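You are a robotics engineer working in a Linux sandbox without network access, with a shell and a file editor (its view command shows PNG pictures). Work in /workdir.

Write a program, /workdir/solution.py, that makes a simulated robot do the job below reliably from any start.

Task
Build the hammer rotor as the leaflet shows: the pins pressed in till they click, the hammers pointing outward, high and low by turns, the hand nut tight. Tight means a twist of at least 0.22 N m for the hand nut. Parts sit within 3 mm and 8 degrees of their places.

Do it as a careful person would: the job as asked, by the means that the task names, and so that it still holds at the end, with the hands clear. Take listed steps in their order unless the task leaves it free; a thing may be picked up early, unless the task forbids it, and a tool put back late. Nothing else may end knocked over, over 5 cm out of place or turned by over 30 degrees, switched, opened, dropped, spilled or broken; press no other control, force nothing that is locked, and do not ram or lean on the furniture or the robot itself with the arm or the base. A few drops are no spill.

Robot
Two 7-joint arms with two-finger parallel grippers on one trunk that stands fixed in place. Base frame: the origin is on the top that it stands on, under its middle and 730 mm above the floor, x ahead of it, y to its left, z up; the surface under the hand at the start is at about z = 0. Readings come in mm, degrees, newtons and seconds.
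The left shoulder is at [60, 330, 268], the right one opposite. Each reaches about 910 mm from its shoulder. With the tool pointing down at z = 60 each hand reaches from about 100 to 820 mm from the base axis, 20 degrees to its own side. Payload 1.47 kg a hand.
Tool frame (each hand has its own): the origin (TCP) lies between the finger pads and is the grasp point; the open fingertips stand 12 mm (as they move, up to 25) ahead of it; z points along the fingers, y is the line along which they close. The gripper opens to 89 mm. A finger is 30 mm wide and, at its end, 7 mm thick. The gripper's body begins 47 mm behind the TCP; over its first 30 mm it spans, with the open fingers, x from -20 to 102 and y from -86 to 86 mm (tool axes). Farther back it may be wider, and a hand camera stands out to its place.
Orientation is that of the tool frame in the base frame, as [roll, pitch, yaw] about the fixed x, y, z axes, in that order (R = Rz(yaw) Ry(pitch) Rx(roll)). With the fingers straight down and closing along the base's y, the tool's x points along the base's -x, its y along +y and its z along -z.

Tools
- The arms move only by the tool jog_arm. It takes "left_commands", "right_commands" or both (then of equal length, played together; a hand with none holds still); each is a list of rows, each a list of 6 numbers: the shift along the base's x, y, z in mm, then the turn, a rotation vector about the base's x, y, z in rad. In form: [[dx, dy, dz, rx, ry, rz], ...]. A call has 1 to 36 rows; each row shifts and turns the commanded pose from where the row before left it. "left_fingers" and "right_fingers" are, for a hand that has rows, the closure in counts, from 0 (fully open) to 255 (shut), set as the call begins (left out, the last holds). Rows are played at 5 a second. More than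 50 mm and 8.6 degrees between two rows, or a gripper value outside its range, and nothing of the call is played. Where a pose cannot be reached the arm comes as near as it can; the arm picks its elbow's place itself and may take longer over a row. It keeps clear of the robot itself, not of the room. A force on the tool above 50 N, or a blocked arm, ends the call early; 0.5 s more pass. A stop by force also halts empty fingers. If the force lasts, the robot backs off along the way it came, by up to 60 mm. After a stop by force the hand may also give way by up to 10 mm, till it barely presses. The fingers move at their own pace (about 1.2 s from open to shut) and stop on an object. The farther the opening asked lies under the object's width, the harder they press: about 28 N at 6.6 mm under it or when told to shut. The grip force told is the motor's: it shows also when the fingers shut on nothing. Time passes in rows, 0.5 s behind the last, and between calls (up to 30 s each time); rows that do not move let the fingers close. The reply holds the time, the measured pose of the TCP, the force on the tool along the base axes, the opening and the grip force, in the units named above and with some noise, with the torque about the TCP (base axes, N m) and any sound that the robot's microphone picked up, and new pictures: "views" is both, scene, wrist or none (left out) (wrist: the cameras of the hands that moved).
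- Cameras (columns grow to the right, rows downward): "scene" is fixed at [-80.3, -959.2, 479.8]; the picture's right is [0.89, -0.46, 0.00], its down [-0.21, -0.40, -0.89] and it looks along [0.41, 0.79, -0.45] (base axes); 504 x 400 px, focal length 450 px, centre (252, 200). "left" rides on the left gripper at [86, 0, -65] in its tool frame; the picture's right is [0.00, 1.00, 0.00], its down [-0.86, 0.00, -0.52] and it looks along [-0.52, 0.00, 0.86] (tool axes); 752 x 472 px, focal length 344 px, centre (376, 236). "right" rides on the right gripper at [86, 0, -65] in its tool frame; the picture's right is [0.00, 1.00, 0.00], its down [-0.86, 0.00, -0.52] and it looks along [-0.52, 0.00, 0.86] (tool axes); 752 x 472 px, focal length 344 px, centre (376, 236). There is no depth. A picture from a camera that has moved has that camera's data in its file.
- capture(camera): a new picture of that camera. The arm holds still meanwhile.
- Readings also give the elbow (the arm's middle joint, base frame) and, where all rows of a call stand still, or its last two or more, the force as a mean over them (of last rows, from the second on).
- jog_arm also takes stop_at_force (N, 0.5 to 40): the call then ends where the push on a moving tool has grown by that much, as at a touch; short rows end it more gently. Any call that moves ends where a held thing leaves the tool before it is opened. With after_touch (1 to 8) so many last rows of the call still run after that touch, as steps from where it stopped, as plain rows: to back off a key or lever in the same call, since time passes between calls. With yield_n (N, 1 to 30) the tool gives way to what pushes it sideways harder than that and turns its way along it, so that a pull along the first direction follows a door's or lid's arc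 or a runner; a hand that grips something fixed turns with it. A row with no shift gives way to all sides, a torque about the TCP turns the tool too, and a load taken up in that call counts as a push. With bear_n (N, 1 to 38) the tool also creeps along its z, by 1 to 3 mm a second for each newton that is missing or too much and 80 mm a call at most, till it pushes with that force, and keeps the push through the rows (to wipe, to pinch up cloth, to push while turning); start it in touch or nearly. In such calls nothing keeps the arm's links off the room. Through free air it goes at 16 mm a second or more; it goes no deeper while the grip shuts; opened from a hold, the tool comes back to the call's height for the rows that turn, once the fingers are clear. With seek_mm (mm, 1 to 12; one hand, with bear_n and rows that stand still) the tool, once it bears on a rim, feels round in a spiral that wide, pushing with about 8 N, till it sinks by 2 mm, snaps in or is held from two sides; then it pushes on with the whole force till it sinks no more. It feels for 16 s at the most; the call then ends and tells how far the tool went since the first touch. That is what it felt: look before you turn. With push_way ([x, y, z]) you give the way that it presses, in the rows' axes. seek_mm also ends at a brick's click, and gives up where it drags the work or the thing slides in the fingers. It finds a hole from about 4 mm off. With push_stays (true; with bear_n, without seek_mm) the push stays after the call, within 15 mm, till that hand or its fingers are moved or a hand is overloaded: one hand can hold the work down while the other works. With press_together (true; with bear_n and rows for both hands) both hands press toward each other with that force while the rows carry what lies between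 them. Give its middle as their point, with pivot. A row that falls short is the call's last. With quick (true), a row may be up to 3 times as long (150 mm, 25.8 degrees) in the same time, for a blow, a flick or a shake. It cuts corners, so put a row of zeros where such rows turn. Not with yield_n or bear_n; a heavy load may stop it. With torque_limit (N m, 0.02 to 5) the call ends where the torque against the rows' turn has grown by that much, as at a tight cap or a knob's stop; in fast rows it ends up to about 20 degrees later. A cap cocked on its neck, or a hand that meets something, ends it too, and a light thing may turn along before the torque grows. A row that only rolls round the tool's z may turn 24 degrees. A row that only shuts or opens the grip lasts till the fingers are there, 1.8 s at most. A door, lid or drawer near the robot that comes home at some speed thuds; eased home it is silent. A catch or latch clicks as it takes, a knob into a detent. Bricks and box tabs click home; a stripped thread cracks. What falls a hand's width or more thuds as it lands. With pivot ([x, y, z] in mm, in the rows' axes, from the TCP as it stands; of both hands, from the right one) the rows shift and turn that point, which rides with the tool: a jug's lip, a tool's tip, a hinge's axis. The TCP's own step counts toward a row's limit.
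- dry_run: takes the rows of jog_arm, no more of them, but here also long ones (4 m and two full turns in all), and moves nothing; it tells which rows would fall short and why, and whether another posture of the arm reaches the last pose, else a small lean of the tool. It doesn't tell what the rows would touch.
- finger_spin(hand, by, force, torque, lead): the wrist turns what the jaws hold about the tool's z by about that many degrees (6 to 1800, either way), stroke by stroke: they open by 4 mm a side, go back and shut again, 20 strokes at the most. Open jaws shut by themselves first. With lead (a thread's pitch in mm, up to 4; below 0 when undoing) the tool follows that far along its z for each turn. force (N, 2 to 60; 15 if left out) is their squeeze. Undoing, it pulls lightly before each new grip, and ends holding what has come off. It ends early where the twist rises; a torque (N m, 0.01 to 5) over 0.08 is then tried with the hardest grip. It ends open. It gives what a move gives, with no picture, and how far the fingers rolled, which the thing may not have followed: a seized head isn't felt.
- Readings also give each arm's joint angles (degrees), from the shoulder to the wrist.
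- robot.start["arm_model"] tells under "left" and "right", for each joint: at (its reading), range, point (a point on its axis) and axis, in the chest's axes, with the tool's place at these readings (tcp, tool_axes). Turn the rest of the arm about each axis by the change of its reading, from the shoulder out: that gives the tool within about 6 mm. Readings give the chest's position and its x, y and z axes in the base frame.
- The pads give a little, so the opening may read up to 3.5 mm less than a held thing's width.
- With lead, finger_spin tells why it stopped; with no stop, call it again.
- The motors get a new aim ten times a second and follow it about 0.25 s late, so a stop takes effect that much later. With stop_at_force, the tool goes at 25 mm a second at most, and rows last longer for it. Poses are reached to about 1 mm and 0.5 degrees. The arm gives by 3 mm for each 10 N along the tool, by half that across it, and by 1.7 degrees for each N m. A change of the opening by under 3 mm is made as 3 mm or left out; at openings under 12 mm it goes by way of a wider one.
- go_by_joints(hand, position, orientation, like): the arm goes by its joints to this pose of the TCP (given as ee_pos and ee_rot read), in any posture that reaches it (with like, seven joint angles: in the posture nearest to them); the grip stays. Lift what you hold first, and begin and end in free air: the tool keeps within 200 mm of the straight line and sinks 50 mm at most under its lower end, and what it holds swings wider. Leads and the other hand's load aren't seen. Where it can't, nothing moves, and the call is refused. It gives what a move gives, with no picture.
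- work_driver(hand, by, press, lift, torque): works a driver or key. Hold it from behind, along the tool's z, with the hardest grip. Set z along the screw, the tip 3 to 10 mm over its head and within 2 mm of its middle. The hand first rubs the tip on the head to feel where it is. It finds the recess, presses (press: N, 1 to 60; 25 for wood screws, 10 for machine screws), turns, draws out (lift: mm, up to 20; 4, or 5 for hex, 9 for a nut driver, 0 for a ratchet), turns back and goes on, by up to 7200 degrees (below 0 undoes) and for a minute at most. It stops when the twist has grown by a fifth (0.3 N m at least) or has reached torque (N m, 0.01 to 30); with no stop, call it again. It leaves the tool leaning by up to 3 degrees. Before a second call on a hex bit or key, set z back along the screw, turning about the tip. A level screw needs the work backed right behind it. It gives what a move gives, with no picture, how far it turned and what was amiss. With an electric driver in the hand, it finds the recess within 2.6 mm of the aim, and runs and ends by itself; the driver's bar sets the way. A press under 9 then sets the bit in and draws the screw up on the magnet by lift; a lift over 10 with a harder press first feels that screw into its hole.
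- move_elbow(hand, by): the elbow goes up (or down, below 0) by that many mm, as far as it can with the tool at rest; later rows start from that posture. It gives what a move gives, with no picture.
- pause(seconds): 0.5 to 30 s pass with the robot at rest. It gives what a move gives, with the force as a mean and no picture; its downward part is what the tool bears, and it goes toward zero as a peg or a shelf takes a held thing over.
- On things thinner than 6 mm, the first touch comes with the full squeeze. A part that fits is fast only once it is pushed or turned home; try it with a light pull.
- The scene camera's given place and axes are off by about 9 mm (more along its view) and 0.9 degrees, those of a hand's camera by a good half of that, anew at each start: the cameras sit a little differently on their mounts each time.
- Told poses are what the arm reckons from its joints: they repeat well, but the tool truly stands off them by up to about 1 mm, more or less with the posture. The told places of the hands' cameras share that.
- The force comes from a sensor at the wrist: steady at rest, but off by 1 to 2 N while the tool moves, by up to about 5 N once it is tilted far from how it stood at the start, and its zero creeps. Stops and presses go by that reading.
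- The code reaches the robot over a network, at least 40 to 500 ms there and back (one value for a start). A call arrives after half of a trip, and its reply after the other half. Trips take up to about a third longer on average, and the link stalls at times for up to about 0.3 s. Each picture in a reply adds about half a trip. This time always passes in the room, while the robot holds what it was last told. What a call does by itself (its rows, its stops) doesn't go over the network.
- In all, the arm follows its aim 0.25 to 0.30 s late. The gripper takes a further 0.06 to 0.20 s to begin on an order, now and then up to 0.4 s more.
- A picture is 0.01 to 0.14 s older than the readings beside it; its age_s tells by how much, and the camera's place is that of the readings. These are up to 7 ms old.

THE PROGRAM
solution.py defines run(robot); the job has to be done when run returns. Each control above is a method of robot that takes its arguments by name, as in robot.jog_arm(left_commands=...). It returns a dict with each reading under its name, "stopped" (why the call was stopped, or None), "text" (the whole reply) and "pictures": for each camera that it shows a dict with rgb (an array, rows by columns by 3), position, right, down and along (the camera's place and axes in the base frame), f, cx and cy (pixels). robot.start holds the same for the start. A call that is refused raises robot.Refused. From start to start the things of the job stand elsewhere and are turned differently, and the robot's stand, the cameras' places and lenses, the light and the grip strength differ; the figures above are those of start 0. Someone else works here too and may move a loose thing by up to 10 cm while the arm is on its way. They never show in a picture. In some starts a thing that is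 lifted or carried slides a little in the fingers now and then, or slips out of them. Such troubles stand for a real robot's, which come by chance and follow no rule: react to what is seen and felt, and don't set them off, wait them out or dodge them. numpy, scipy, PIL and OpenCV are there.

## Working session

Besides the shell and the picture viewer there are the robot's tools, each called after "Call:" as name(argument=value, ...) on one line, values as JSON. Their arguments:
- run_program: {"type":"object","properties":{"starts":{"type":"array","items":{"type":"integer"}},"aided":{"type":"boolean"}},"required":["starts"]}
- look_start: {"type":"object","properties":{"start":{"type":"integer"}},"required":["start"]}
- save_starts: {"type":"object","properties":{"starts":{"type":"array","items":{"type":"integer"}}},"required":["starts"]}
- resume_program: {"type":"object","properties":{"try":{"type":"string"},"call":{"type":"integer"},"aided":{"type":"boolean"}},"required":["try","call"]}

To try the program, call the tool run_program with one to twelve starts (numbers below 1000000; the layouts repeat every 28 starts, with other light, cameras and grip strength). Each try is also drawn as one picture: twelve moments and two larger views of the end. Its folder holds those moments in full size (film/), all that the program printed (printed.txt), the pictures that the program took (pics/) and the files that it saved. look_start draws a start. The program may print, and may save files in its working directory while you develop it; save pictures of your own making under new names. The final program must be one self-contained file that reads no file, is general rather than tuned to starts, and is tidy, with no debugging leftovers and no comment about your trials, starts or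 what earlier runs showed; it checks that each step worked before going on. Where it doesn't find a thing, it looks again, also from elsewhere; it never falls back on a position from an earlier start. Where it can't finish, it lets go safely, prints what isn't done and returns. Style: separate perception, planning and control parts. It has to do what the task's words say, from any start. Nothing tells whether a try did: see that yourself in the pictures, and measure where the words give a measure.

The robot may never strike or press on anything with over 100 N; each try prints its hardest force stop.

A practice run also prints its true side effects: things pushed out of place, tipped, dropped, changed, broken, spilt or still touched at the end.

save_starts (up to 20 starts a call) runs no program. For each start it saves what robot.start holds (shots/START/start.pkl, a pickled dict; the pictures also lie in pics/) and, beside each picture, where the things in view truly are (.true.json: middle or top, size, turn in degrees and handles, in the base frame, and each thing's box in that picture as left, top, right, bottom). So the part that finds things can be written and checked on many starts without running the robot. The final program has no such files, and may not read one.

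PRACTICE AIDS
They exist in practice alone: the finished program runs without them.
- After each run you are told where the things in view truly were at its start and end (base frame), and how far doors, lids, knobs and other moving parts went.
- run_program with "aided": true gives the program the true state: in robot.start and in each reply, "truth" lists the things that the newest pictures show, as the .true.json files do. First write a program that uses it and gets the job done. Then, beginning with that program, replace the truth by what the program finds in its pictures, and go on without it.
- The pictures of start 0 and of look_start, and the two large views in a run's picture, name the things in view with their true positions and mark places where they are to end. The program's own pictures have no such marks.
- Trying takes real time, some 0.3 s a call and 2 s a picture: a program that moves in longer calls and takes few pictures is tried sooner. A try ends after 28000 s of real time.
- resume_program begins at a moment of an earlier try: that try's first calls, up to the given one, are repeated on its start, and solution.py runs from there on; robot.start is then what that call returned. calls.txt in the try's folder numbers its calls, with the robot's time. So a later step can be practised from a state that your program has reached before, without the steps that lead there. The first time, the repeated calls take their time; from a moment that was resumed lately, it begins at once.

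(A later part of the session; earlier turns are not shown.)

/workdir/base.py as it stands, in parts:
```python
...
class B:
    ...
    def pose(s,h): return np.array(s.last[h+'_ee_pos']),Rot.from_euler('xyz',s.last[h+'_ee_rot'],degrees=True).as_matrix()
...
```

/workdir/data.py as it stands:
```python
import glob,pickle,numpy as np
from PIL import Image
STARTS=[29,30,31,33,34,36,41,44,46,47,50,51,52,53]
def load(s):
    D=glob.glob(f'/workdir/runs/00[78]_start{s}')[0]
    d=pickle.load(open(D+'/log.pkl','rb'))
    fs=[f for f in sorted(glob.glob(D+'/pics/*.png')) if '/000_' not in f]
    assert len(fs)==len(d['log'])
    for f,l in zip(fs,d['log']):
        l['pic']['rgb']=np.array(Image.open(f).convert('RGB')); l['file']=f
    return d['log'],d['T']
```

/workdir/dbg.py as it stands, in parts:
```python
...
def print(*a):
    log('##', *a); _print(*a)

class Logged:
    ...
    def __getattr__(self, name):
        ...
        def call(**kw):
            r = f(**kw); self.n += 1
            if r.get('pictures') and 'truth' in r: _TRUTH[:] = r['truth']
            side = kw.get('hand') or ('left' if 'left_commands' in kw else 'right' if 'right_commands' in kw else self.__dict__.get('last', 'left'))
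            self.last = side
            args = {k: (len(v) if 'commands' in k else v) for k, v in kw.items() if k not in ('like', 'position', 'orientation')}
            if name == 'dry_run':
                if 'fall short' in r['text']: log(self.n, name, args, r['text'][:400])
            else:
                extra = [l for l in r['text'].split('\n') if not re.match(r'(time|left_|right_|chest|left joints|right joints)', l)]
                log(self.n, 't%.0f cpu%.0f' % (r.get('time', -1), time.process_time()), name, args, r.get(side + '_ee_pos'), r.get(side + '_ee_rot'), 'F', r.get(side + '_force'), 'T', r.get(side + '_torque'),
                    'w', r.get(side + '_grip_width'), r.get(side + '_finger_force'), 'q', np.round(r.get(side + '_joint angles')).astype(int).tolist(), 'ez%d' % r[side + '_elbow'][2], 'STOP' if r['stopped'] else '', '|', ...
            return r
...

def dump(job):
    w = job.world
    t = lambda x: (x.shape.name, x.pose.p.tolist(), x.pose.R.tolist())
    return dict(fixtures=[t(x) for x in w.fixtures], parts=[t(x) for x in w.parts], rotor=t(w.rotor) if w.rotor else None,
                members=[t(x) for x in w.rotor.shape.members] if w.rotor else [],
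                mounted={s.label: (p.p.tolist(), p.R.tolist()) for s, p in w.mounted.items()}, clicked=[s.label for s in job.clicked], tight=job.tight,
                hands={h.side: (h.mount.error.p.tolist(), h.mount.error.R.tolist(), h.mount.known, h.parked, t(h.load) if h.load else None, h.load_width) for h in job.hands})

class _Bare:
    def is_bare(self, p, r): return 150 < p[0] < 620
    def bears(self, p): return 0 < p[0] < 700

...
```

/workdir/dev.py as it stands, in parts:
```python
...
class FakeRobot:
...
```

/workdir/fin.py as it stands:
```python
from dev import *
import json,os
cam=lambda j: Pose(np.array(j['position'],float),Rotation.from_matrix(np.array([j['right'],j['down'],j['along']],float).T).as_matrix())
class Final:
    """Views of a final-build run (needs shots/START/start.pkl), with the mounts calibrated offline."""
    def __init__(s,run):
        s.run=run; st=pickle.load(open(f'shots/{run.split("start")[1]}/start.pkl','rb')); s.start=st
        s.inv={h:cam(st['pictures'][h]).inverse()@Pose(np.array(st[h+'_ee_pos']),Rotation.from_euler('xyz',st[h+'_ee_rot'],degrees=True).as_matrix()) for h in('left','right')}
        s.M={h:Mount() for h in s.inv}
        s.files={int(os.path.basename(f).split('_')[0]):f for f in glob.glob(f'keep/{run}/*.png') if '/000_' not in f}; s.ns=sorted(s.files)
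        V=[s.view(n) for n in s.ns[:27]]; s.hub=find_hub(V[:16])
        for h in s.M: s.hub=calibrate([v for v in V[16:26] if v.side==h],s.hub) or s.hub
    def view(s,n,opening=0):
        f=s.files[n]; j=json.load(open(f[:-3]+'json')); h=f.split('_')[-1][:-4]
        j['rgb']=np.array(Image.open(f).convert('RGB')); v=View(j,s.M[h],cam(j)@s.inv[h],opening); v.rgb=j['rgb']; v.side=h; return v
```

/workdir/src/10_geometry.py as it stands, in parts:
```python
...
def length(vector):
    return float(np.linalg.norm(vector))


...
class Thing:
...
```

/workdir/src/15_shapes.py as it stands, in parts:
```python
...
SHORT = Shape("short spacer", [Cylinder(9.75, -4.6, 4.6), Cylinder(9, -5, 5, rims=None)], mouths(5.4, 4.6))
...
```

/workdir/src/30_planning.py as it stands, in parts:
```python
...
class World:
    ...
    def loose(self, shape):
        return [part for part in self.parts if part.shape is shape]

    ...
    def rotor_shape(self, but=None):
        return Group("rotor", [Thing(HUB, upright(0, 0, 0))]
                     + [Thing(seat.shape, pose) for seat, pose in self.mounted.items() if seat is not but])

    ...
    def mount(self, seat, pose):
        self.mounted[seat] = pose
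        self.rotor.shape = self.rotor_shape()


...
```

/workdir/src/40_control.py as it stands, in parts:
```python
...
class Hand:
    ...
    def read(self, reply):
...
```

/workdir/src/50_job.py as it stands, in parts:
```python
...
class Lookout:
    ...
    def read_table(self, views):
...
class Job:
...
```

```bash
cd /workdir; cmp solution.py solution_050.txt && echo same; ./keep.sh 051; ls keep/051_start376 | wc -l; python3 - <<'E'
import glob,json,os
for s in (376,):
  fs=sorted(glob.glob(f'/workdir/keep/051_start{s}/*.json'),key=lambda f:int(os.path.basename(f).split('_')[0]))
  for f in fs[29:]:
    n=int(os.path.basename(f).split('_')[0]); j=json.load(open(f))
    if j['position'][2]>430: print('S',end=''); continue
    print(' ',n,os.path.basename(f).split('_')[1][0],*[round(x) for x in j['position']],end=' |',sep=' ')
E
grep -n "def plan_push" -A48 src/30_planning.py
```

```text
same
610
  117 l 527 128 212 |  124 l 452 46 256 |  128 l 451 45 235 |  132 l 260 -126 308 |  135 l 527 -174 308 |  138 l 435 80 308 |  142 l 279 -56 281 |  146 l 536 -102 280 |  149 l 448 142 281 |  153 l 264 -128 308 |  156 l 528 -175 308 |  159 l 435 78 308 |SSSSSSSSSSSSSSSS  221 l 530 191 210 |  228 l 452 44 254 |  235 l 451 44 200 |  239 l 536 269 211 |  245 l 280 -83 255 |  253 l 280 -81 201 |  256 l 535 344 211 |  263 l 423 -201 254 |  271 l 423 -200 201 |  274 l 557 43 178 |  283 l 159 5 280 |  286 l 416 -41 279 |  289 l 327 203 280 |  292 l 260 -127 310 |  295 l 526 -175 310 |  299 l 436 79 310 |SSSSSSSSSSSSSSSS  359 l 341 97 189 |  365 l 506 38 158 |  374 l 531 91 82 |  377 l 344 103 170 |  383 l 282 -92 214 |  389 l 283 -90 205 |  392 l 372 279 170 |  400 l 203 124 280 |  405 l 461 170 280 |  408 l 294 370 280 |  411 l 263 -129 309 |  414 l 528 -176 308 |  417 l 436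 78 308 |SSSSSSSSSSSSSSSS  477 l 372 289 170 |  483 l 527 -119 214 |  488 l 528 -120 206 |  491 l 596 188 181 |  498 l 446 46 225 |  504 l 445 47 205 |  507 l 496 219 182 |  513 l 416 -202 226 |  519 l 416 -202 206 |  524 r 333 -268 153 |  530 r 253 -58 192 |  537 r 240 -52 183 |  541 r 346 -328 153 |  547 r 563 -90 192 |  553 r 583 -96 182 |  556 r 357 -382 153 |  562 r 429 81 192 |  569 r 432 96 182 |  572 r 352 -432 177 |  578 r 414 -38 214 |  584 r 416 -22 193 |  589 l 597 290 182 |  596 l 284 -88 226 |  601 l 281 -88 205 |  604 l 479 237 92 |  615 l 560 482 174 |  621 l 528 -114 226 |  627 l 530 -114 205 |  632 r 219 405 169 |  638 r 425 54 213 |  649 r 426 57 204 |  663 r 254 496 280 |  666 r 371 400 280 |  669 r 346 252 279 |  672 r 265 -21 307 |  675 r 528 27 307 |  678 r 438 -227 306 |SSSSSSSSSSSSSSSS  744 r 312 414 279 |  747 r 348 316 280 |  750 r 273 186 280 |  753 r 264 -20 309 |  756 r 528 28 309 |  759 r 437 -226 310 |SSSSSSSSSSSSSSSS  826 r 274 484 280 |  829 r 341 303 280 |  832 r 275 224 280 |  835 r 262 -21 309 |  838 r 529 26 309 |  841 r 438 -227 309 |SSSSSSSSSSSSSSSS  906 r 337 354 279 |  909 r 336 251 280 |  912 r 270 172 280 |  915 r 263 -22 310 |  918 r 529 27 309 |  921 r 438 -228 309 |SSSSSSSSSSSSSSSS  985 r 273 484 282 |  988 r 340 302 281 |  991 r 275 224 280 |  995 r 262 -20 308 |  998 r 528 27 307 |  1001 r 438 -226 308 |SSSSSSSSSSSSSSSS  1063 l 234 170 232 |  1066 l 338 430 279 |  1069 l 90 562 233 |  1072 l 264 -127 310 |  1075 l 529 -174 310 |  1078 l 438 80 310 |SSSSSSSSSSSSSSSS  1151 r 276 469 280 |  1154 r 342 287 280 |  1157 r 278 208 280 |  1160 r 262 -23 310 |  1163 r 527 25 309 |  1166 r 436 -229 310 |SSSSSSSSSSSSSSSS  1225 l 307 402 116 |  1236 l 400 218 171 |563:def plan_push(world, hands, part):
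564-    """Yields (hand, start, end), best first: tool poses between which the shut fingertips push a part free."""
565-    def is_free(tool, backs=(0,), others=None):
566-        fists = (Thing(fist, drawn_back(tool, back)) for back in backs)
567-        return all(gap(thing, others or obstacles, 4) > 2.5 and world.floor_gap(thing) > FLOOR_ROOM for thing in fists)
568-
569-    def helps(way):
570-        """Whether the fingertips meet the part on that way, and leave it with no less room."""
571-        touch = next((tool for tool in way[:-2] if gap(Thing(fist, tool), [part], 4) < 0), None)
572-        pushed = touch and Thing(part.shape, part.pose.shifted(way[-1].p - touch.p))
573-        return pushed and gap(pushed, obstacles, 40) > gap(part, obstacles, 40) - 0.5
574-
575-    fist, obstacles, options = hand_shape(0), world.obstacles([part]), []
576-    leans = [about_x(angle) for angle in (0, 25, -25, 35, -35, 45, -45)] + [about_y(angle) for angle in (-25, -45, 25)]
577-    foot, top = part.surface()[:, 2].min(), part.surface()[:, 2].max()
578-    for (room, bearing), lean, yaw in itertools.product(ways_out(world, part), leans, (0, 90, 180, 270)):
579-        R = about_z(bearing) @ lean @ about_z(yaw) @ FINGERS_DOWN
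580-        tool = Pose(part.pose.p - fingertip(0) * R[:, 2], R)
581-        for z, aside in itertools.product((foot + 2, max(foot + 4.5, top - 10)), (0, 3, -3)):
582-            cost = tool.tilt / 3 + 4 * (yaw % 180 == 0) + (z - foot) / 4 + abs(aside) - room
583-            shift = aside * level(bearing + 90) + (z - lowest(fist, tool)) * UP
584-            options.append((cost, level(bearing), tool.shifted(shift)))
585-    for _, way, tool in sorted(options, key=lambda option: option[0]):
586-        behind = (tool.shifted(-back * way) for back in range(12, 150, 3))
587-        start = next((pose for pose in behind if gap(Thing(fist, pose), [part], 4) > 3), tool)
588-        if is_free(start, (0, 20, 45, HOVER), obstacles + [part]):
589-            ends = list(itertools.takewhile(is_free, (start.shifted(step * way) for step in range(10, PUSH + 6, 5))))
590-            for hand in hands if len(ends) > 3 and helps(ends) and is_free(ends[-1], (20, 45, HOVER)) else ():
591-                if all(reachable(world, hand.kinematics, pose) for pose in (start, ends[-1])):
592-                    yield hand, start, ends[-1]
593-
594-
595-def plan_swing(world, kinematics, seat, goal):
596-    """Tool poses that take a hammer by its outer end and swing it to that angle off outward; or None."""
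597-    error, width = wrap(world.mounted[seat].yaw - seat.pose.yaw), GRIPS[HAMMER][0]
598-    others = world.things([world.rotor]) + [world.rotor_without(seat)]
599-    for place, lean, yaw in itertools.product((22, 34), (0, 15, -15, 28, -28), (180, 0)):
600-        hold = drawn_back(Pose(np.array([place, 0, -7]), about_y(lean) @ about_z(yaw) @ FINGERS_DOWN), fingertip(width))
601-        arc = [world.rotor.pose @ swung(seat.pose, angle) @ hold
602-               for angle in np.linspace(error, goal, int(abs(error - goal) / 3) + 2)]
603-        way = arc + [tool.raised(rise) for tool in (arc[0], arc[-1]) for rise in (20, 40, 60)]
604-        if all(kinematics.posture(tool, world.fixtures) is not None
605-               and gap(Thing(hand_shape(width + 14), tool), others, 4) > 2 for tool in way):
606-            return arc
607-    return None
608-
609-
610-def free_turn(world, kinematics, tool, opening, centre, most):
611-    """How far, up to most, the tool can turn about the upright through centre."""
```

View /workdir/runs/051_start376/film.png

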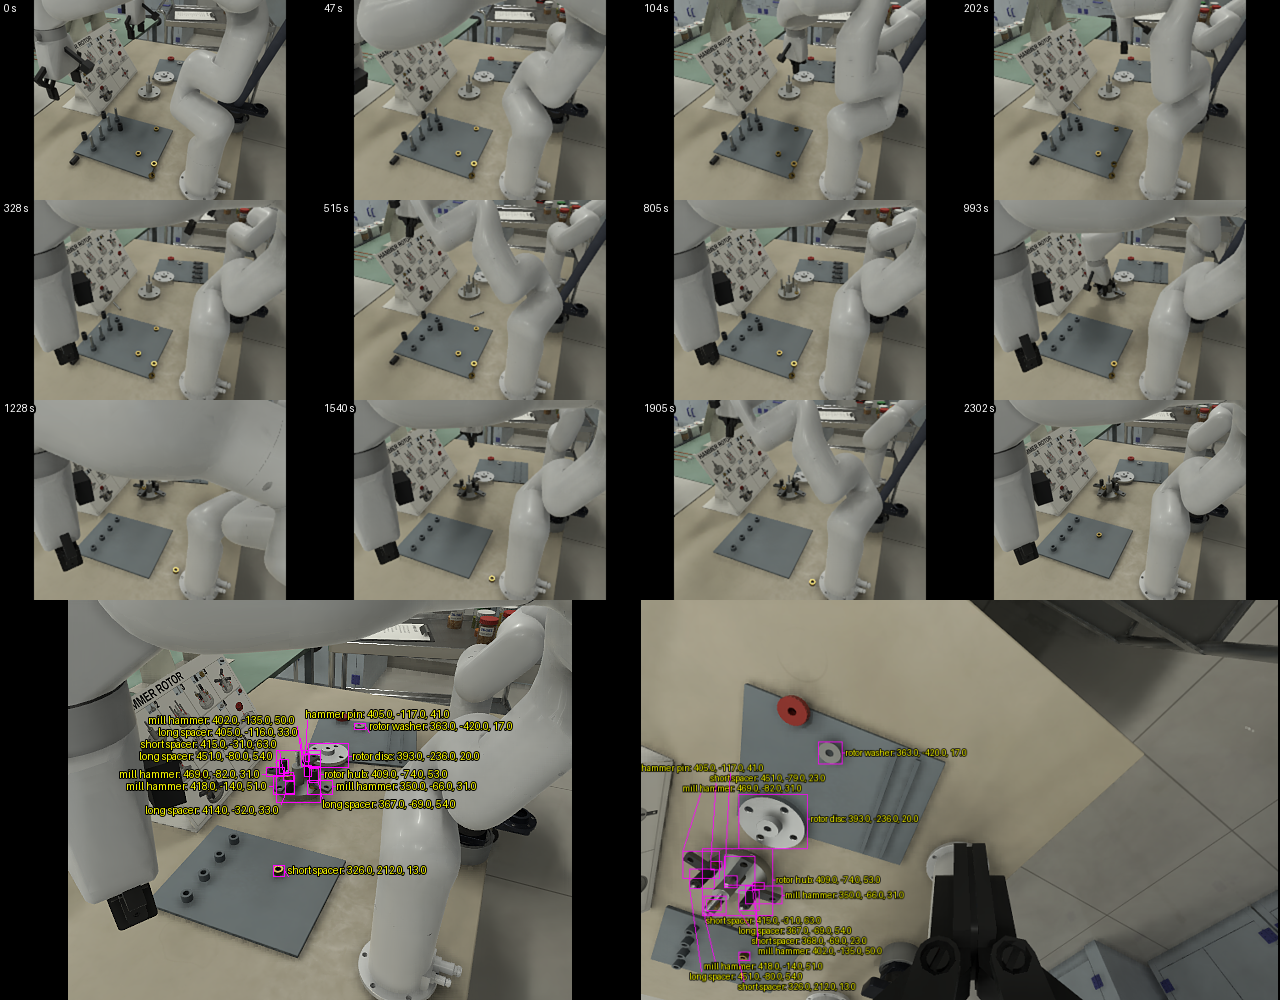

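Call:
save_starts(starts=[376])

```text
shots/376: start.pkl, pics/000_scene.true.json, pics/000_right.true.json, pics/000_left.true.json
```

```bash
cd /workdir && sed -n 110,562p src/30_planning.py
```

```text
class Kinematics:
    """Model of one arm, for postures with the elbow up."""

    def __init__(self, model, chest):
        self.zero, self.limits = np.radians(model["at"]), np.array(model["range"], float)
        self.points, self.axes = chest.out(model["point"]), np.array([unit(chest.R @ axis) for axis in model["axis"]])
        self.tool = chest @ Pose(np.array(model["tcp"]), np.array(model["tool_axes"]).T)
        self.shoulder = self.points[0]

    def chain(self, angles):
        """The tool's pose and each joint's place and axis at joint angles in rad."""
        link, points, axes = upright(0, 0, 0), [], []
        for point, axis, angle in zip(self.points, self.axes, angles - self.zero):
            points.append(link.out(point))
            axes.append(link.R @ axis)
            R = turn(axis * angle)
            link = link @ Pose(point - R @ point, R)
        return link @ self.tool, np.array(points), np.array(axes)

    def elbow(self, tool):
        return self.chain(np.radians(self.solve(tool)[0]))[1][3]

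    def bearing(self, point):
        return heading(point - self.shoulder)

    def radius(self, point):
        return length((point - self.shoulder)[:2])

    def solve(self, tool):
        """Joint angles for a tool pose, and whether they reach it."""
        side, bearing = np.sign(self.axes[0, 2]), self.bearing(tool.out([0, 0, -240]))
        angles = np.radians([side * bearing, -5, 0, 120, 0, 65, side * wrap(bearing - tool.yaw)])
        for _ in range(25):
            pose, points, axes = self.chain(angles)
            miss = np.concatenate([(tool.p - pose.p) / 300, cv2.Rodrigues(tool.R @ pose.R.T)[0].ravel()])
            if np.abs(miss).max() < 2e-3:
                break
            slopes = np.vstack([np.cross(axes, pose.p - points).T / 300, axes.T]) * [1, 1, 0, 1, 1, 1, 1]
            step = slopes.T @ np.linalg.solve(slopes @ slopes.T + 1e-3 * np.eye(6), miss)
            angles += step * min(1.0, 0.5 / np.abs(step).max())
        angles = np.degrees(angles)
        angles[6] = wrap(angles[6])
        return angles, np.abs(miss).max() < 2e-3

    def posture(self, tool, fixtures=()):
        """Joint angles for a tool pose, or None if they come near a limit or the forearm near a fixture."""
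        angles, reached = self.solve(tool)
        margins = np.array([10, 5, 0, 2, 10, 10, 14])
        if (not reached or angles[3] < 33 or abs(angles[4]) > 100 or angles[5] < 12
                or np.any(angles < self.limits[:, 0] + margins) or np.any(angles > self.limits[:, 1] - margins)):
            return None
        points = self.chain(np.radians(angles))[1]
        links = np.vstack([np.linspace(points[3], points[4], 8), tool.out([[0, 0, -250], [0, 0, -200]])])
        clear = [links[:, 2].min()] + [thing.distance(links).min() for thing in fixtures if thing.shape is LEAFLET]
        return angles if min(clear) > 85 else None

    def roll_between(self, start, goal):
        """Swing of the tool's axis, and the roll about it that keeps the last joint off its ends."""
        lean = swing(start.R[:, 2], goal.R[:, 2])
        roll = heading(((turn(lean) @ start.R).T @ goal.R)[:, 0])
        change = self.solve(goal)[0] - self.solve(start)[0]
        wanted = np.sign(self.axes[6] @ self.tool.R[:, 2]) * (change[6] - change[0])
        return lean, wanted + wrap(roll - wanted)


def line(start, goal, step=40.0):
    """Poses on the straight way from start to goal, one for each row."""
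    twist = twist_between(start, goal)
    count = max(1, math.ceil(length(twist[:3]) / step), math.ceil(length(twist[3:]) / 0.1))
    return [start.twisted(twist * k / count) for k in range(1, count + 1)]


def sweep(kinematics, start, goal, round_shoulder):
    """Poses from start to goal, straight or on an arc round the shoulder, rolling the way the wrist allows."""
    lean, roll = kinematics.roll_between(start, goal)
    ends = np.array([[kinematics.radius(pose.p), kinematics.bearing(pose.p), pose.p[2]] for pose in (start, goal)])
    way = length(goal.p - start.p) + round_shoulder * 0.3 * ends[:, 0].max() * math.radians(np.ptp(ends[:, 1]))
    count = max(1, math.ceil(way / 42), math.ceil(math.hypot(roll, math.degrees(length(lean))) / 8.2))
    poses = []
    for share in np.arange(1, count + 1) / count:
        radius, bearing, z = ends[0] + share * (ends[1] - ends[0])
        place = (np.append((kinematics.shoulder + radius * level(bearing))[:2], z) if round_shoulder
                 else start.p + share * (goal.p - start.p))
        poses.append(Pose(place, turn(lean * share) @ start.R @ about_z(roll * share)))
    return poses


def drawn_back(tool, by=HOVER):
    return tool @ upright(0, 0, -by)


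def hand_shape(opening, load=None):
    gripper = gripper_shape(round(opening))
    return Group("hand", [Thing(gripper, upright(0, 0, 0)), load]) if load else gripper


def overhead(hand, tool):
    """The height of the TCP at which the hand and its load pass over every loose thing, wherever it stands."""
    return SHAFT_TOP + 14 - (hand.surface @ tool.R[2]).min()


def route(world, kinematics, start, goal, hand, back=0.0):
    """A free way for a hand shape: so far back along the tool, up as far as needed, across, and down; or None."""
    things, clear = world.things(), drawn_back(start, back)
    at_start, at_clear, at_goal = (gap(Thing(hand, pose), things, 13) for pose in (start, clear, goal))
    room = min(at_start, max(at_clear, 3), at_goal) - 1
    low = max(overhead(hand, pose) for pose in (start, goal))
    heights = [low] + [z for z in (210, 270, 330, 380) if z > low]
    for height, round_shoulder in itertools.product(heights, (False, True)):
        first, last = (pose.at_height(max(pose.p[2], height)) for pose in (clear, goal))
        across = sweep(kinematics, first, last, round_shoulder)
        poses = (line(start, clear) if back else []) + (line(clear, first) if height > clear.p[2] + 1 else [])
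        poses += across + line(last, goal, 25)
        fine = (pose for a, b in zip([start] + poses, poses) for pose in line(a, b, 22))
        if (all(gap(Thing(hand, pose), things, 15) >= room for pose in fine)
                and all(kinematics.posture(pose, world.fixtures) is not None for pose in across[::-2])):
            return poses
    return None


def routes(world, kinematics, start, goal, hand):
    """Yields a free way that begins upward, and for a leaning tool one that begins by backing out."""
    backs = (0, HOVER) if start.tilt > 8 else (0,)
    return filter(None, (route(world, kinematics, start, goal, hand, back) for back in backs))


def side_up(shape, pose):
    """The same resting pose with the part's z upward, where both its faces are alike."""
    flip = pose.R[2, 2] < 0 and shape not in ONE_WAY_UP
    return Pose(pose.p, pose.R @ about_x(180)) if flip else pose


# Width of each part between the pads, and how far below its top the fingertips reach.
GRIPS = {PIN: (10, 28), LONG: (19.5, 17), SHORT: (19.5, 8), HAMMER: (22, 6.5),
         DISC: (35.5, 12), WASHER: (34, 6), NUT: (40, 11)}
FLOOR_ROOM = 1.2


@dataclass(eq=False)
class Grasp:
    """A tool pose on a part; inhand is the part's pose in the tool frame."""
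    tool: Pose
    inhand: Pose
    width: float
    cost: float = 0.0
    opening: float = 0.0

    @property
    def hover(self):
        return drawn_back(self.tool)

    @property
    def in_and_out(self):
        """The way from the hover to the part, and away with it."""
        return [self.tool, self.tool.raised(LIFT), self.hover.raised(LIFT), self.hover.raised(2 * LIFT)]


def straight_grasps(part):
    """Grasps from the part's upper face, from which it can go straight onto the rotor."""
    shape, pose = part.shape, side_up(part.shape, part.pose)
    if pose.R[2, 2] < math.cos(math.radians(75 if shape is DISC else 50)):
        return
    width, depth = GRIPS[shape]
    if shape is HAMMER:
        choices = [(pose @ upright(0, 0, 0, end), -9, lean, yaw)
                   for end in (0, 180) for lean in (0, 13, 24) for yaw in (0, 180)]
    elif pose.tilt > 12:
        uphill = pose @ upright(0, 0, 0, heading(pose.R[2]))
        choices = [(uphill, shift, 0, yaw) for shift in (0, 4, 7) for yaw in (0, 180)]
    else:
        choices = [(pose @ upright(0, 0, 0, yaw), shift, 0, 0) for yaw in range(0, 360, 15) for shift in (0, -8, 8)]
    for (frame, shift, lean, yaw), lift in itertools.product(choices, (0, 1.3 + max(depth - 2 * shape.top, 0))):
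        tips = Pose(np.array([shift, 0, shape.top - depth + lift]), about_y(lean) @ about_z(yaw) @ FINGERS_DOWN)
        tool = drawn_back(frame @ tips, fingertip(width))
        inhand = tool.inverse() @ (frame if shape is HAMMER else pose)
        yield Grasp(tool, inhand, width, 3 * lift + lean / 3 + 0.8 * abs(shift))


def closing_lines(shape, pose):
    """Yields the level lines along which a part can be pinched: direction, width and points of contact."""
    axis, solid = pose.R[:, 2], shape.solids[0]
    if shape is HAMMER:
        for k in range(3):
            if abs(pose.R[2, k]) < 0.3:
                spans = [[0] if j == k else np.linspace(-1, 1, 7) * min(solid.high[j], 8) for j in range(3)]
                contacts = list(itertools.product(*spans))
                yield from ((side * pose.R[:, k], 2 * solid.high[k], contacts) for side in (1, -1))
        return
    spine = np.linspace(solid.z0, solid.z1, 41)[:, None] * UP
    if pose.tilt < 5:
        yield from ((level(yaw), GRIPS[shape][0], spine) for yaw in range(0, 360, 15))
        return
    yield from ((side * unit(np.cross(axis, UP)), GRIPS[shape][0], spine) for side in (1, -1))
    if pose.tilt > 80:
        yield from ((side * level(heading(axis)), 2 * shape.top, circle(0.7 * solid.radius, 16)[0]) for side in (1, -1))


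def leaning_grasps(world, part):
    """Grasps with the tool leaning about the line of closing, as deep as the floor allows."""
    shape, pose = part.shape, side_up(part.shape, part.pose)
    floors = [thing for thing in world.floors() if thing.distance(pose.p) < 70]
    for closing, width, contacts in closing_lines(shape, pose):
        contacts, tip, slender = pose.out(contacts), fingertip(width), shape is PIN and width < PIN.top
        sideways = unit(np.cross(closing, UP))
        plumb = np.column_stack([-sideways, closing, np.cross(closing, sideways)])
        tips = np.array(list(itertools.product(np.linspace(-PAD_HALF_WIDTH, PAD_HALF_WIDTH, 13),
                                               np.array([-1, 1]) * (width / 2 + 5), [tip, tip - 6])))
        for lean in range(-55, 56, 5):
            R, grasps = plumb @ about_y(lean), []
            for shift in (-20, 0, 20) if slender else range(-12, 13, 3):
                lag = PAD_HALF_WIDTH * np.sign(R[2, 0]) * R[:, 0] * (slender and pose.tilt > 45 and abs(lean) > 15)
                tool = Pose(contacts.mean(0) + shift * sideways + lag - tip * R[:, 2], R)
                sinks = np.arange(8, -12, -0.5) if shape is not DISC else np.array([5.5 - 15.5 * abs(R[2, 0])])
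                trials = tool.out(tips) - sinks[:, None, None] * UP
                room = np.min([trials[..., 2]] + [floor.distance(trials) for floor in floors], axis=(0, 2))
                tool = tool.raised(-sinks[np.argmax(room > FLOOR_ROOM)])
                x, _, z = tool.into(contacts).T
                held = np.clip(np.minimum(PAD_HALF_WIDTH - np.abs(x), tip - z) / 3, 0, 1).mean()
                held *= 11 if slender else 1
                if held > 0.3 and room.max() > FLOOR_ROOM:
                    cost = 25 * (1 - min(held, 0.8)) + (lean / 20) ** 2 + abs(shift) / 50
                    grasps.append(Grasp(tool, tool.inverse() @ pose, width, cost))
            yield from dict.fromkeys(grasps[:1] + sorted(grasps, key=lambda grasp: grasp.cost)[:1] + grasps[-1:])


def fit_fingers(world, part, grasp):
    """The grasp with the opening that leaves most room, and dearer if that is little; None if too little."""
    if world.floor_gap(Thing(hand_shape(grasp.width), grasp.tool)) < FLOOR_ROOM - 0.5:
        return None
    obstacles, options = world.obstacles([part]), []
    for play in (8.0, 4.0):
        hand = hand_shape(min(grasp.width + 2 * play, WIDEST))
        room = min(gap(Thing(hand, drawn_back(grasp.tool, back)), obstacles, 12) for back in (0, 25, HOVER))
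        room *= world.floor_gap(Thing(hand, grasp.tool)) > FLOOR_ROOM - 0.5
        options.append((min(room, 1.5 * play), play))
        if room > 6:
            break
    room, play = max(options)
    if room <= 2:
        return None
    return replace(grasp, cost=grasp.cost + 12 - room, opening=min(grasp.width + 2 * play, WIDEST))


def with_room(world, part, options):
    """Yields the (cost, hand, grasp, ...) options that the fingers fit, cheapest first, without their cost."""
    fitted = []
    for cost, hand, grasp, *rest in sorted(options, key=lambda option: option[0]) + [(math.inf, None, None)]:
        fitted.sort(key=lambda option: option[0])
        while fitted and fitted[0][0] <= cost:
            yield fitted.pop(0)[1:]
        if grasp and not world.has_failed(hand, grasp.tool) and (roomy := fit_fingers(world, part, grasp)):
            fitted.append((cost + roomy.cost - grasp.cost, hand, roomy, *rest))


def entry_height(seat):
    """How far above its seat a part first meets the rotor."""
    tip = {PIN: FLANGE_TOP, DISC: SHAFT_TOP, WASHER: SHAFT_TOP, NUT: SHAFT_TOP}.get(seat.shape, PIN_FOOT + 2 * PIN.top)
    return tip - (seat.pose.p[2] + seat.shape.bottom)


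def tool_at_seat(world, seat, spin, inhand):
    return world.rotor.pose @ seat.pose @ upright(0, 0, 0, spin) @ inhand.inverse()


def over_seat(tool, seat):
    """The tool pose from which the seat is looked at, with the part above the top of the rotor."""
    return tool.raised(SHAFT_TOP + 16 - (seat.pose.p[2] + seat.shape.bottom))


def choose_spin(world, hand, seat, inhand, wrist):
    """The turn of a held part about its axis that suits the hand best at the seat; None if none does."""
    kinematics, shape, options = hand.kinematics, hand_shape(GRIPS[seat.shape][0] + 10), []
    for spin in range(0, 360, {HAMMER: 360, DISC: 90}.get(seat.shape, 10)):
        tool = tool_at_seat(world, seat, spin, inhand)
        if (angles := kinematics.posture(tool, world.fixtures)) is not None:
            outward = world.rotor.pose.R @ (seat.pose.p * [1, 1, 0]) / PIN_CIRCLE
            cost = abs(angles[6] - wrist) / 100 + max(abs(angles[6]) - 125, 0) / 8 - 2 * outward @ tool.R[:, 0]
            options.append((cost + 3 * world.has_failed(hand, tool), spin, tool))
    best = (math.inf, None)
    for cost, spin, tool in sorted(options, key=lambda option: option[0]):
        if cost >= best[0]:
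            break
        room = gap(Thing(shape, tool.raised(3)), world.things(), 4) * (lowest(shape, tool) > 10)
        cost += 4 - room
        if room > 2 and cost < best[0] and kinematics.posture(over_seat(tool, seat), world.fixtures) is not None:
            best = (cost, spin)
    return best[1]


def reachable(world, kinematics, tool):
    """Whether the arm can come in to a tool pose and lift off from it."""
    poses = (tool, drawn_back(tool), tool.raised(40))
    return all(kinematics.posture(pose, world.fixtures) is not None for pose in poses)


def plan_fetch(world, hands, part, seat):
    """Yields (hand, grasp), best first, with which the part can be taken straight to its seat."""
    options, grasps = [], straight_grasps(part)
    if part.shape is PIN and part.pose.tilt > 45:
        grasps = [grasp for grasp in leaning_grasps(world, part)
                  if grasp.inhand.R[2, 2] < -0.6 and grasp.inhand.into([0, 0, fingertip(grasp.width)])[2] > -15]
    for hand, grasp in itertools.product(hands, grasps):
        if (angles := hand.kinematics.posture(grasp.tool, world.fixtures)) is not None:
            reach = max(hand.kinematics.radius(thing.pose.p) for thing in (part, world.rotor))
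            strain = abs(angles[6]) / 90 + max(abs(angles[6]) - 110, 0) / 5 + max(reach - 500, 0) / 15 + 3 * hand.parked
            options.append((grasp.cost + strain, hand, grasp, angles[6]))
    refused = dict.fromkeys(hands, 0)
    for hand, grasp, wrist in with_room(world, part, options):
        if (refused[hand] < 6 and not world.has_failed(hand, grasp.tool)
                and reachable(world, hand.kinematics, grasp.tool)):
            if choose_spin(world, hand, seat, grasp.inhand, wrist) is not None:
                yield hand, grasp
            else:
                refused[hand] += 1


# How far from upright a part may be let go and still come to rest on its face.
TIPPING = {SHORT: 40, HAMMER: 25, WASHER: 40, NUT: 30, DISC: 5, LONG: 0, PIN: 0}


class Release(NamedTuple):
    """A way to set a held part down: the tool's lean, the part's height, and whether it ends upright."""
    cost: float
    lean: float
    height: float
    stands: bool


def releases(shape, inhand, width, leeway=0.0):
    """The best release that leaves a held part upright, and the best that does not; with leeway it may topple."""
    fingers, options = finger_shape(width).surface, {True: [], False: []}
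    exact = math.degrees(math.atan2(inhand.R[0, 2], -inhand.R[2, 2]))
    for lean in (*range(-55, 56, 5), wrap(exact, 180)):
        R = FINGERS_DOWN @ about_y(lean)
        pose = side_up(shape, Pose(np.zeros(3), R @ inhand.R))
        stands = pose.R[2, 2] > 0 and pose.tilt < TIPPING[shape] + 1.5
        if abs(lean) <= 56 and (stands or pose.tilt > 86 or leeway):
            foot = -pose.out(shape.surface)[:, 2].min()
            fall = max(0.0, 0.8 - ((fingers - inhand.p) @ R[2]).min() - foot)
            if fall < leeway + (3.0 if TIPPING[shape] or not stands else 0.8):
                cost = 2 * fall + (lean / 25) ** 2 + (pose.tilt / 10 if stands else 109 - pose.tilt / 10)
                options[stands].append(Release(cost, lean, foot + fall, stands))
    return [min(ways) for ways in options.values() if ways]


def free_spots(world, kinematics, shape, near, but=()):
    """Places with room to set a part down and to take it up again, the handiest first."""
    if shape is PIN:
        for rack in (thing for thing in world.fixtures if thing.shape is SOCKETS):
            for point in rack.pose.out([(x, y, BOARD_TOP) for x, y in SOCKET_PLACES]):
                if all(part.distance(point + 20 * UP) > 8 for part in world.parts if part not in but):
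                    yield point
        return
    points = np.append(kinematics.shoulder[:2], 0) + grid(560, 20)
    points = points[(points[:, 0] > 190) & (np.linalg.norm(points[:, :2] - kinematics.shoulder[:2], axis=1) > 270)]
    room = np.full(len(points), 90.0)
    for thing in world.things(but):
        if thing.shape is BOARD:
            beyond = (np.abs(thing.pose.into(points)[:, :2]) - BOARD.solids[0].high[:2]).max(1)
            points[beyond < 0, 2] = BOARD_TOP
            room = np.minimum(room, np.abs(beyond) + 15)
        else:
            room = np.minimum(room, thing.distance(points * [1, 1, 0] + 14 * UP) - 40 * (thing is world.rotor))
    cost = np.linalg.norm(points - near, axis=1) + 0.5 * np.linalg.norm(points - world.rotor.pose.p, axis=1) - 6 * room
    taken = []
    for k in np.argsort(cost):
        point = points[k]
        if (room[k] > shape.extent + 28 and all(length(point - other) > 45 for other in taken)
                and (point[2] > 0 or world.table.is_bare(point, shape.extent + 15))):
            taken.append(point)
            yield point


def resting_places(world, kinematics, load, width, start, release, room=6, but=()):
    """Yields tool poses at which a held part rests on a free spot, with so much room round the hand.

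    A part that is left lying has its top toward the arm, from where it can be taken aslant and stood up.
    """
    hand, wrist = hand_shape(width + 16), kinematics.solve(start)[0][6]
    like = HAMMER if load.shape is PIN and not release.stands else load.shape
    for spot in itertools.islice(free_spots(world, kinematics, like, start.p, but), 8):
        options, outward = [], level(kinematics.bearing(spot)) * (load.shape in ONE_WAY_UP)
        for yaw in range(0, 360, 15):
            R = about_z(yaw) @ FINGERS_DOWN @ about_y(release.lean)
            tool = Pose(spot + release.height * UP - R @ load.pose.p, R)
            if (angles := kinematics.posture(tool, world.fixtures)) is not None:
                options.append((abs(angles[4]) / 20 + abs(angles[5] - 80) / 25 + abs(angles[6] - wrist) / 90
                                + max(abs(angles[6]) - 120, 0) / 10 + 8 * outward @ R @ load.pose.R[:, 2], tool))
        for _, tool in sorted(options, key=lambda option: option[0]):
            ways = (tool, tool.raised(40), drawn_back(tool, 40))
            if (all(gap(Thing(hand, pose), world.obstacles(but), 10) > room for pose in ways)
                    and world.floor_gap(Thing(hand, tool)) > 0 and reachable(world, kinematics, tool)):
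                yield tool


def plan_restage(world, hands, part, must_stand=False):
    """Yields (hand, grasp), best first, with which the part can be set down better than it lies."""
    options = []
    for grasp in leaning_grasps(world, part):
        for release, hand in itertools.product(releases(part.shape, grasp.inhand, grasp.width)[:1], hands):
            outward = level(hand.kinematics.bearing(part.pose.p))
            wrist = hand.kinematics.radius(grasp.tool.out([0, 0, -247]))
            strain = 6 * abs(np.cross(outward, grasp.tool.R[:, 2])[2]) + ((wrist - 450) / 150) ** 2
            if 170 < wrist < 725 and (release.stands or not must_stand):
                options.append((grasp.cost + release.cost + strain, hand, grasp, release))
    for _, hand, grasp, release in sorted(options, key=lambda option: option[0]):
        if (not world.has_failed(hand, grasp.tool) and reachable(world, hand.kinematics, grasp.tool)
                and (grasp := fit_fingers(world, part, grasp))):
            load = Thing(part.shape, grasp.inhand)
            places = resting_places(world, hand.kinematics, load, grasp.width, grasp.tool, release, but=[part])
            lifted, shape = grasp.tool.raised(LIFT), hand_shape(grasp.width, load)
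            if any(any(routes(world, hand.kinematics, lifted, tool.raised(LIFT), shape))
                   for tool in itertools.islice(places, 3)):
                yield hand, grasp


def come_to_rest(world, load, tool):
    """The part as it will lie once it is let go at that tool pose."""
    pose = squared(side_up(load.shape, tool @ load.pose))
    return Thing(load.shape, pose.raised(support_heights(pose.p, world.fixtures) - lowest(load.shape, pose)))


def plan_set_down(world, hands, hand, seat=None):
    """Yields tool poses at which a hand may let go of its load; the later ones have little room or a small fall.

    A part for a seat that cannot be stood up at once is best laid so that the next grasp can right it.
    """
    def can_be_righted(tool):
        part = come_to_rest(world, load, tool)
        return any(plan_fetch(world, hands, part, seat)) or any(plan_restage(world, hands, part, must_stand=True))

    load, width = hand.load, hand.load_width
    for leeway in (0, 12):
        for release, room in itertools.product(releases(load.shape, load.pose, width, leeway), (6, 3)):
            places, trials = itertools.tee(resting_places(world, hand.kinematics, load, width, hand.aim, release, room))
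            if seat and not release.stands:
                yield from itertools.islice(filter(can_be_righted, itertools.islice(trials, 0, None, 3)), 4)
            yield from itertools.islice(places, 10)


def ways_out(world, part):
    """Yields (room won, heading) for the level directions in which a part can slide into the open."""
    obstacles = world.obstacles([part])
    before = gap(part, obstacles, 40)
    for bearing in range(0, 360, 15):
        poses = [part.pose.shifted(share * PUSH * level(bearing)) for share in (0.2, 0.4, 0.7, 1)]
        rooms = [gap(Thing(part.shape, pose), obstacles, 40) for pose in poses]
        if (min(rooms) > min(before, 2) - 1.5 and rooms[-1] > min(before + 5, 35)
                and all(gap(Thing(part.shape, pose.raised(4)), world.floors()) > -2.5 for pose in poses)
                and (support_heights(poses[-1].p, world.fixtures) > 0 or world.table.bears(poses[-1].p))):
            yield rooms[-1] - before, bearing
```

```bash
cd /workdir && cat > t71.py <<'E'
from fin import *
F=Final('051_start376'); job=Job(FakeRobot(F.start)); w=job.world
for h in job.hands: h.mount=F.M[h.side]
w.rotor=Thing(w.rotor_shape(),F.hub)
V=[F.view(n) for n in F.ns[:16]]; job.lookout.read_table(V)
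print([(p.pose.p.round().tolist(),round(p.pose.tilt)) for p in w.loose(SHORT)])
print('  fix',[(t.shape.name,t.pose.p.round().tolist(),round(t.pose.yaw)) for t in w.fixtures])
poses=[min(w.loose(SHORT),key=lambda p:length(p.pose.p-[209,360,10])).pose]
for s in job.seats[:5]: w.mount(s,s.pose)
V=[F.view(n) for n in F.ns if 400<=n<477]; job.lookout.read_table(V)
print([(p.pose.p.round().tolist(),round(p.pose.tilt)) for p in w.loose(SHORT)])
poses+=[min(w.loose(SHORT),key=lambda p:length(p.pose.p-[209,360,10])).pose]
for s in job.seats[:15]: w.mount(s,s.pose)
b=[663,744,826,906,985,1063,1151,1225]
for lo,hi in zip(b,b[1:]):
    V=[F.view(n) for n in F.ns if lo<=n<hi]; job.lookout.read_table(V)
    print(lo,[(p.pose.p.round().tolist(),round(p.pose.tilt)) for p in w.loose(SHORT)]); poses+=[p.pose for p in w.loose(SHORT)]
src=open('dbg.py').read(); exec(src[src.index('def dump'):src.index('class _Bare')])
pickle.dump(dict(rec=[dict(n=1,tag='',state=dump(job))],start={k:v for k,v in F.start.items() if k!='pictures'}),open(f'runs/051_start376/rec.pkl','wb'))
pickle.dump([(p.p,p.R) for p in poses],open('v/p376.pkl','wb'))
E
python3 t71.py; sed -n 595,625p runs/051_start376/calls.txt | tr '\n' ';'; grep -n "def loadjob" -A14 dev.py
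```

```text
[([288.0, 297.0, 13.0], 0), ([277.0, 156.0, 13.0], 0), ([219.0, 318.0, 13.0], 0), ([209.0, 359.0, 10.0], 40)]
  fix [('trunk', [0.0, 0.0, 0.0], 0), ('arm foot', [60.0, -330.0, 0.0], 0), ('arm foot', [60.0, 330.0, 0.0], 0), ('board', [365.0, 250.0, 0.0], 0), ('sockets', [365.0, 250.0, 0.0], 0), ('board', [331.0, -356.0, 0.0], 12), ('rails', [331.0, -356.0, 0.0], 12), ('pedestal', [331.0, -356.0, 0.0], 12), ('leaflet', [552.0, -54.0, 0.0], 3)]
[([285.0, 293.0, 13.0], 0), ([219.0, 318.0, 13.0], 0), ([209.0, 359.0, 10.0], 41)]
663 [([144.0, 310.0, 5.0], 0)]
744 [([148.0, 332.0, 5.0], 0)]
826 [([146.0, 345.0, 5.0], 0)]
906 [([145.0, 345.0, 5.0], 0)]
985 [([140.0, 357.0, 5.0], 0)]
1063 [([158.0, 325.0, 5.0], 0)]
1151 [([177.0, 368.0, 5.0], 0)]
595 1151.6 s jog_arm;596 1152.8 s dry_run;597 1155.4 s jog_arm;598 1157.3 s go_by_joints;599 1157.5 s dry_run;600 1160.2 s dry_run;601 1166.2 s jog_arm;602 1170.4 s jog_arm;603 1172.8 s jog_arm;604 1174.2 s jog_arm;605 1176.6 s jog_arm;606 1176.9 s dry_run;607 1178.8 s jog_arm;608 1179.6 s jog_arm;609 1179.8 s dry_run;610 1182.3 s jog_arm;611 1183.1 s jog_arm;612 1183.3 s dry_run;613 1185.8 s jog_arm;614 1186.6 s jog_arm;615 1187.0 s dry_run;616 1192.8 s jog_arm;617 1193.7 s jog_arm;618 1193.9 s dry_run;619 1197.8 s jog_arm;620 1198.6 s jog_arm;621 1198.9 s dry_run;622 1202.7 s jog_arm;623 1203.5 s jog_arm;624 1215.4 s dry_run;625 1218.8 s jog_arm;63:def loadjob(prefix,call):
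64-    """Job with the state that a run had at that call."""
65-    D=sorted(glob.glob(f'/workdir/runs/{prefix}*'))[-1]
66-    R=pickle.load(open(D+'/rec.pkl','rb')); r=[r for r in R['rec'] if r['n']<=call][-1]
67-    src=open('/workdir/dbg.py').read(); g=globals()
68-    g['_SHAPES']={v.name:v for v in list(g.values()) if isinstance(v,Shape)}
69-    exec(src[src.index('class _Bare'):src.index('_REC = []')],g)
70-    job=Job(FakeRobot(R['start'])); restore(job,r['state'])
71-    for h in job.hands: h.aim=h.pose=rest_pose(h.kinematics)
72-    return job
```

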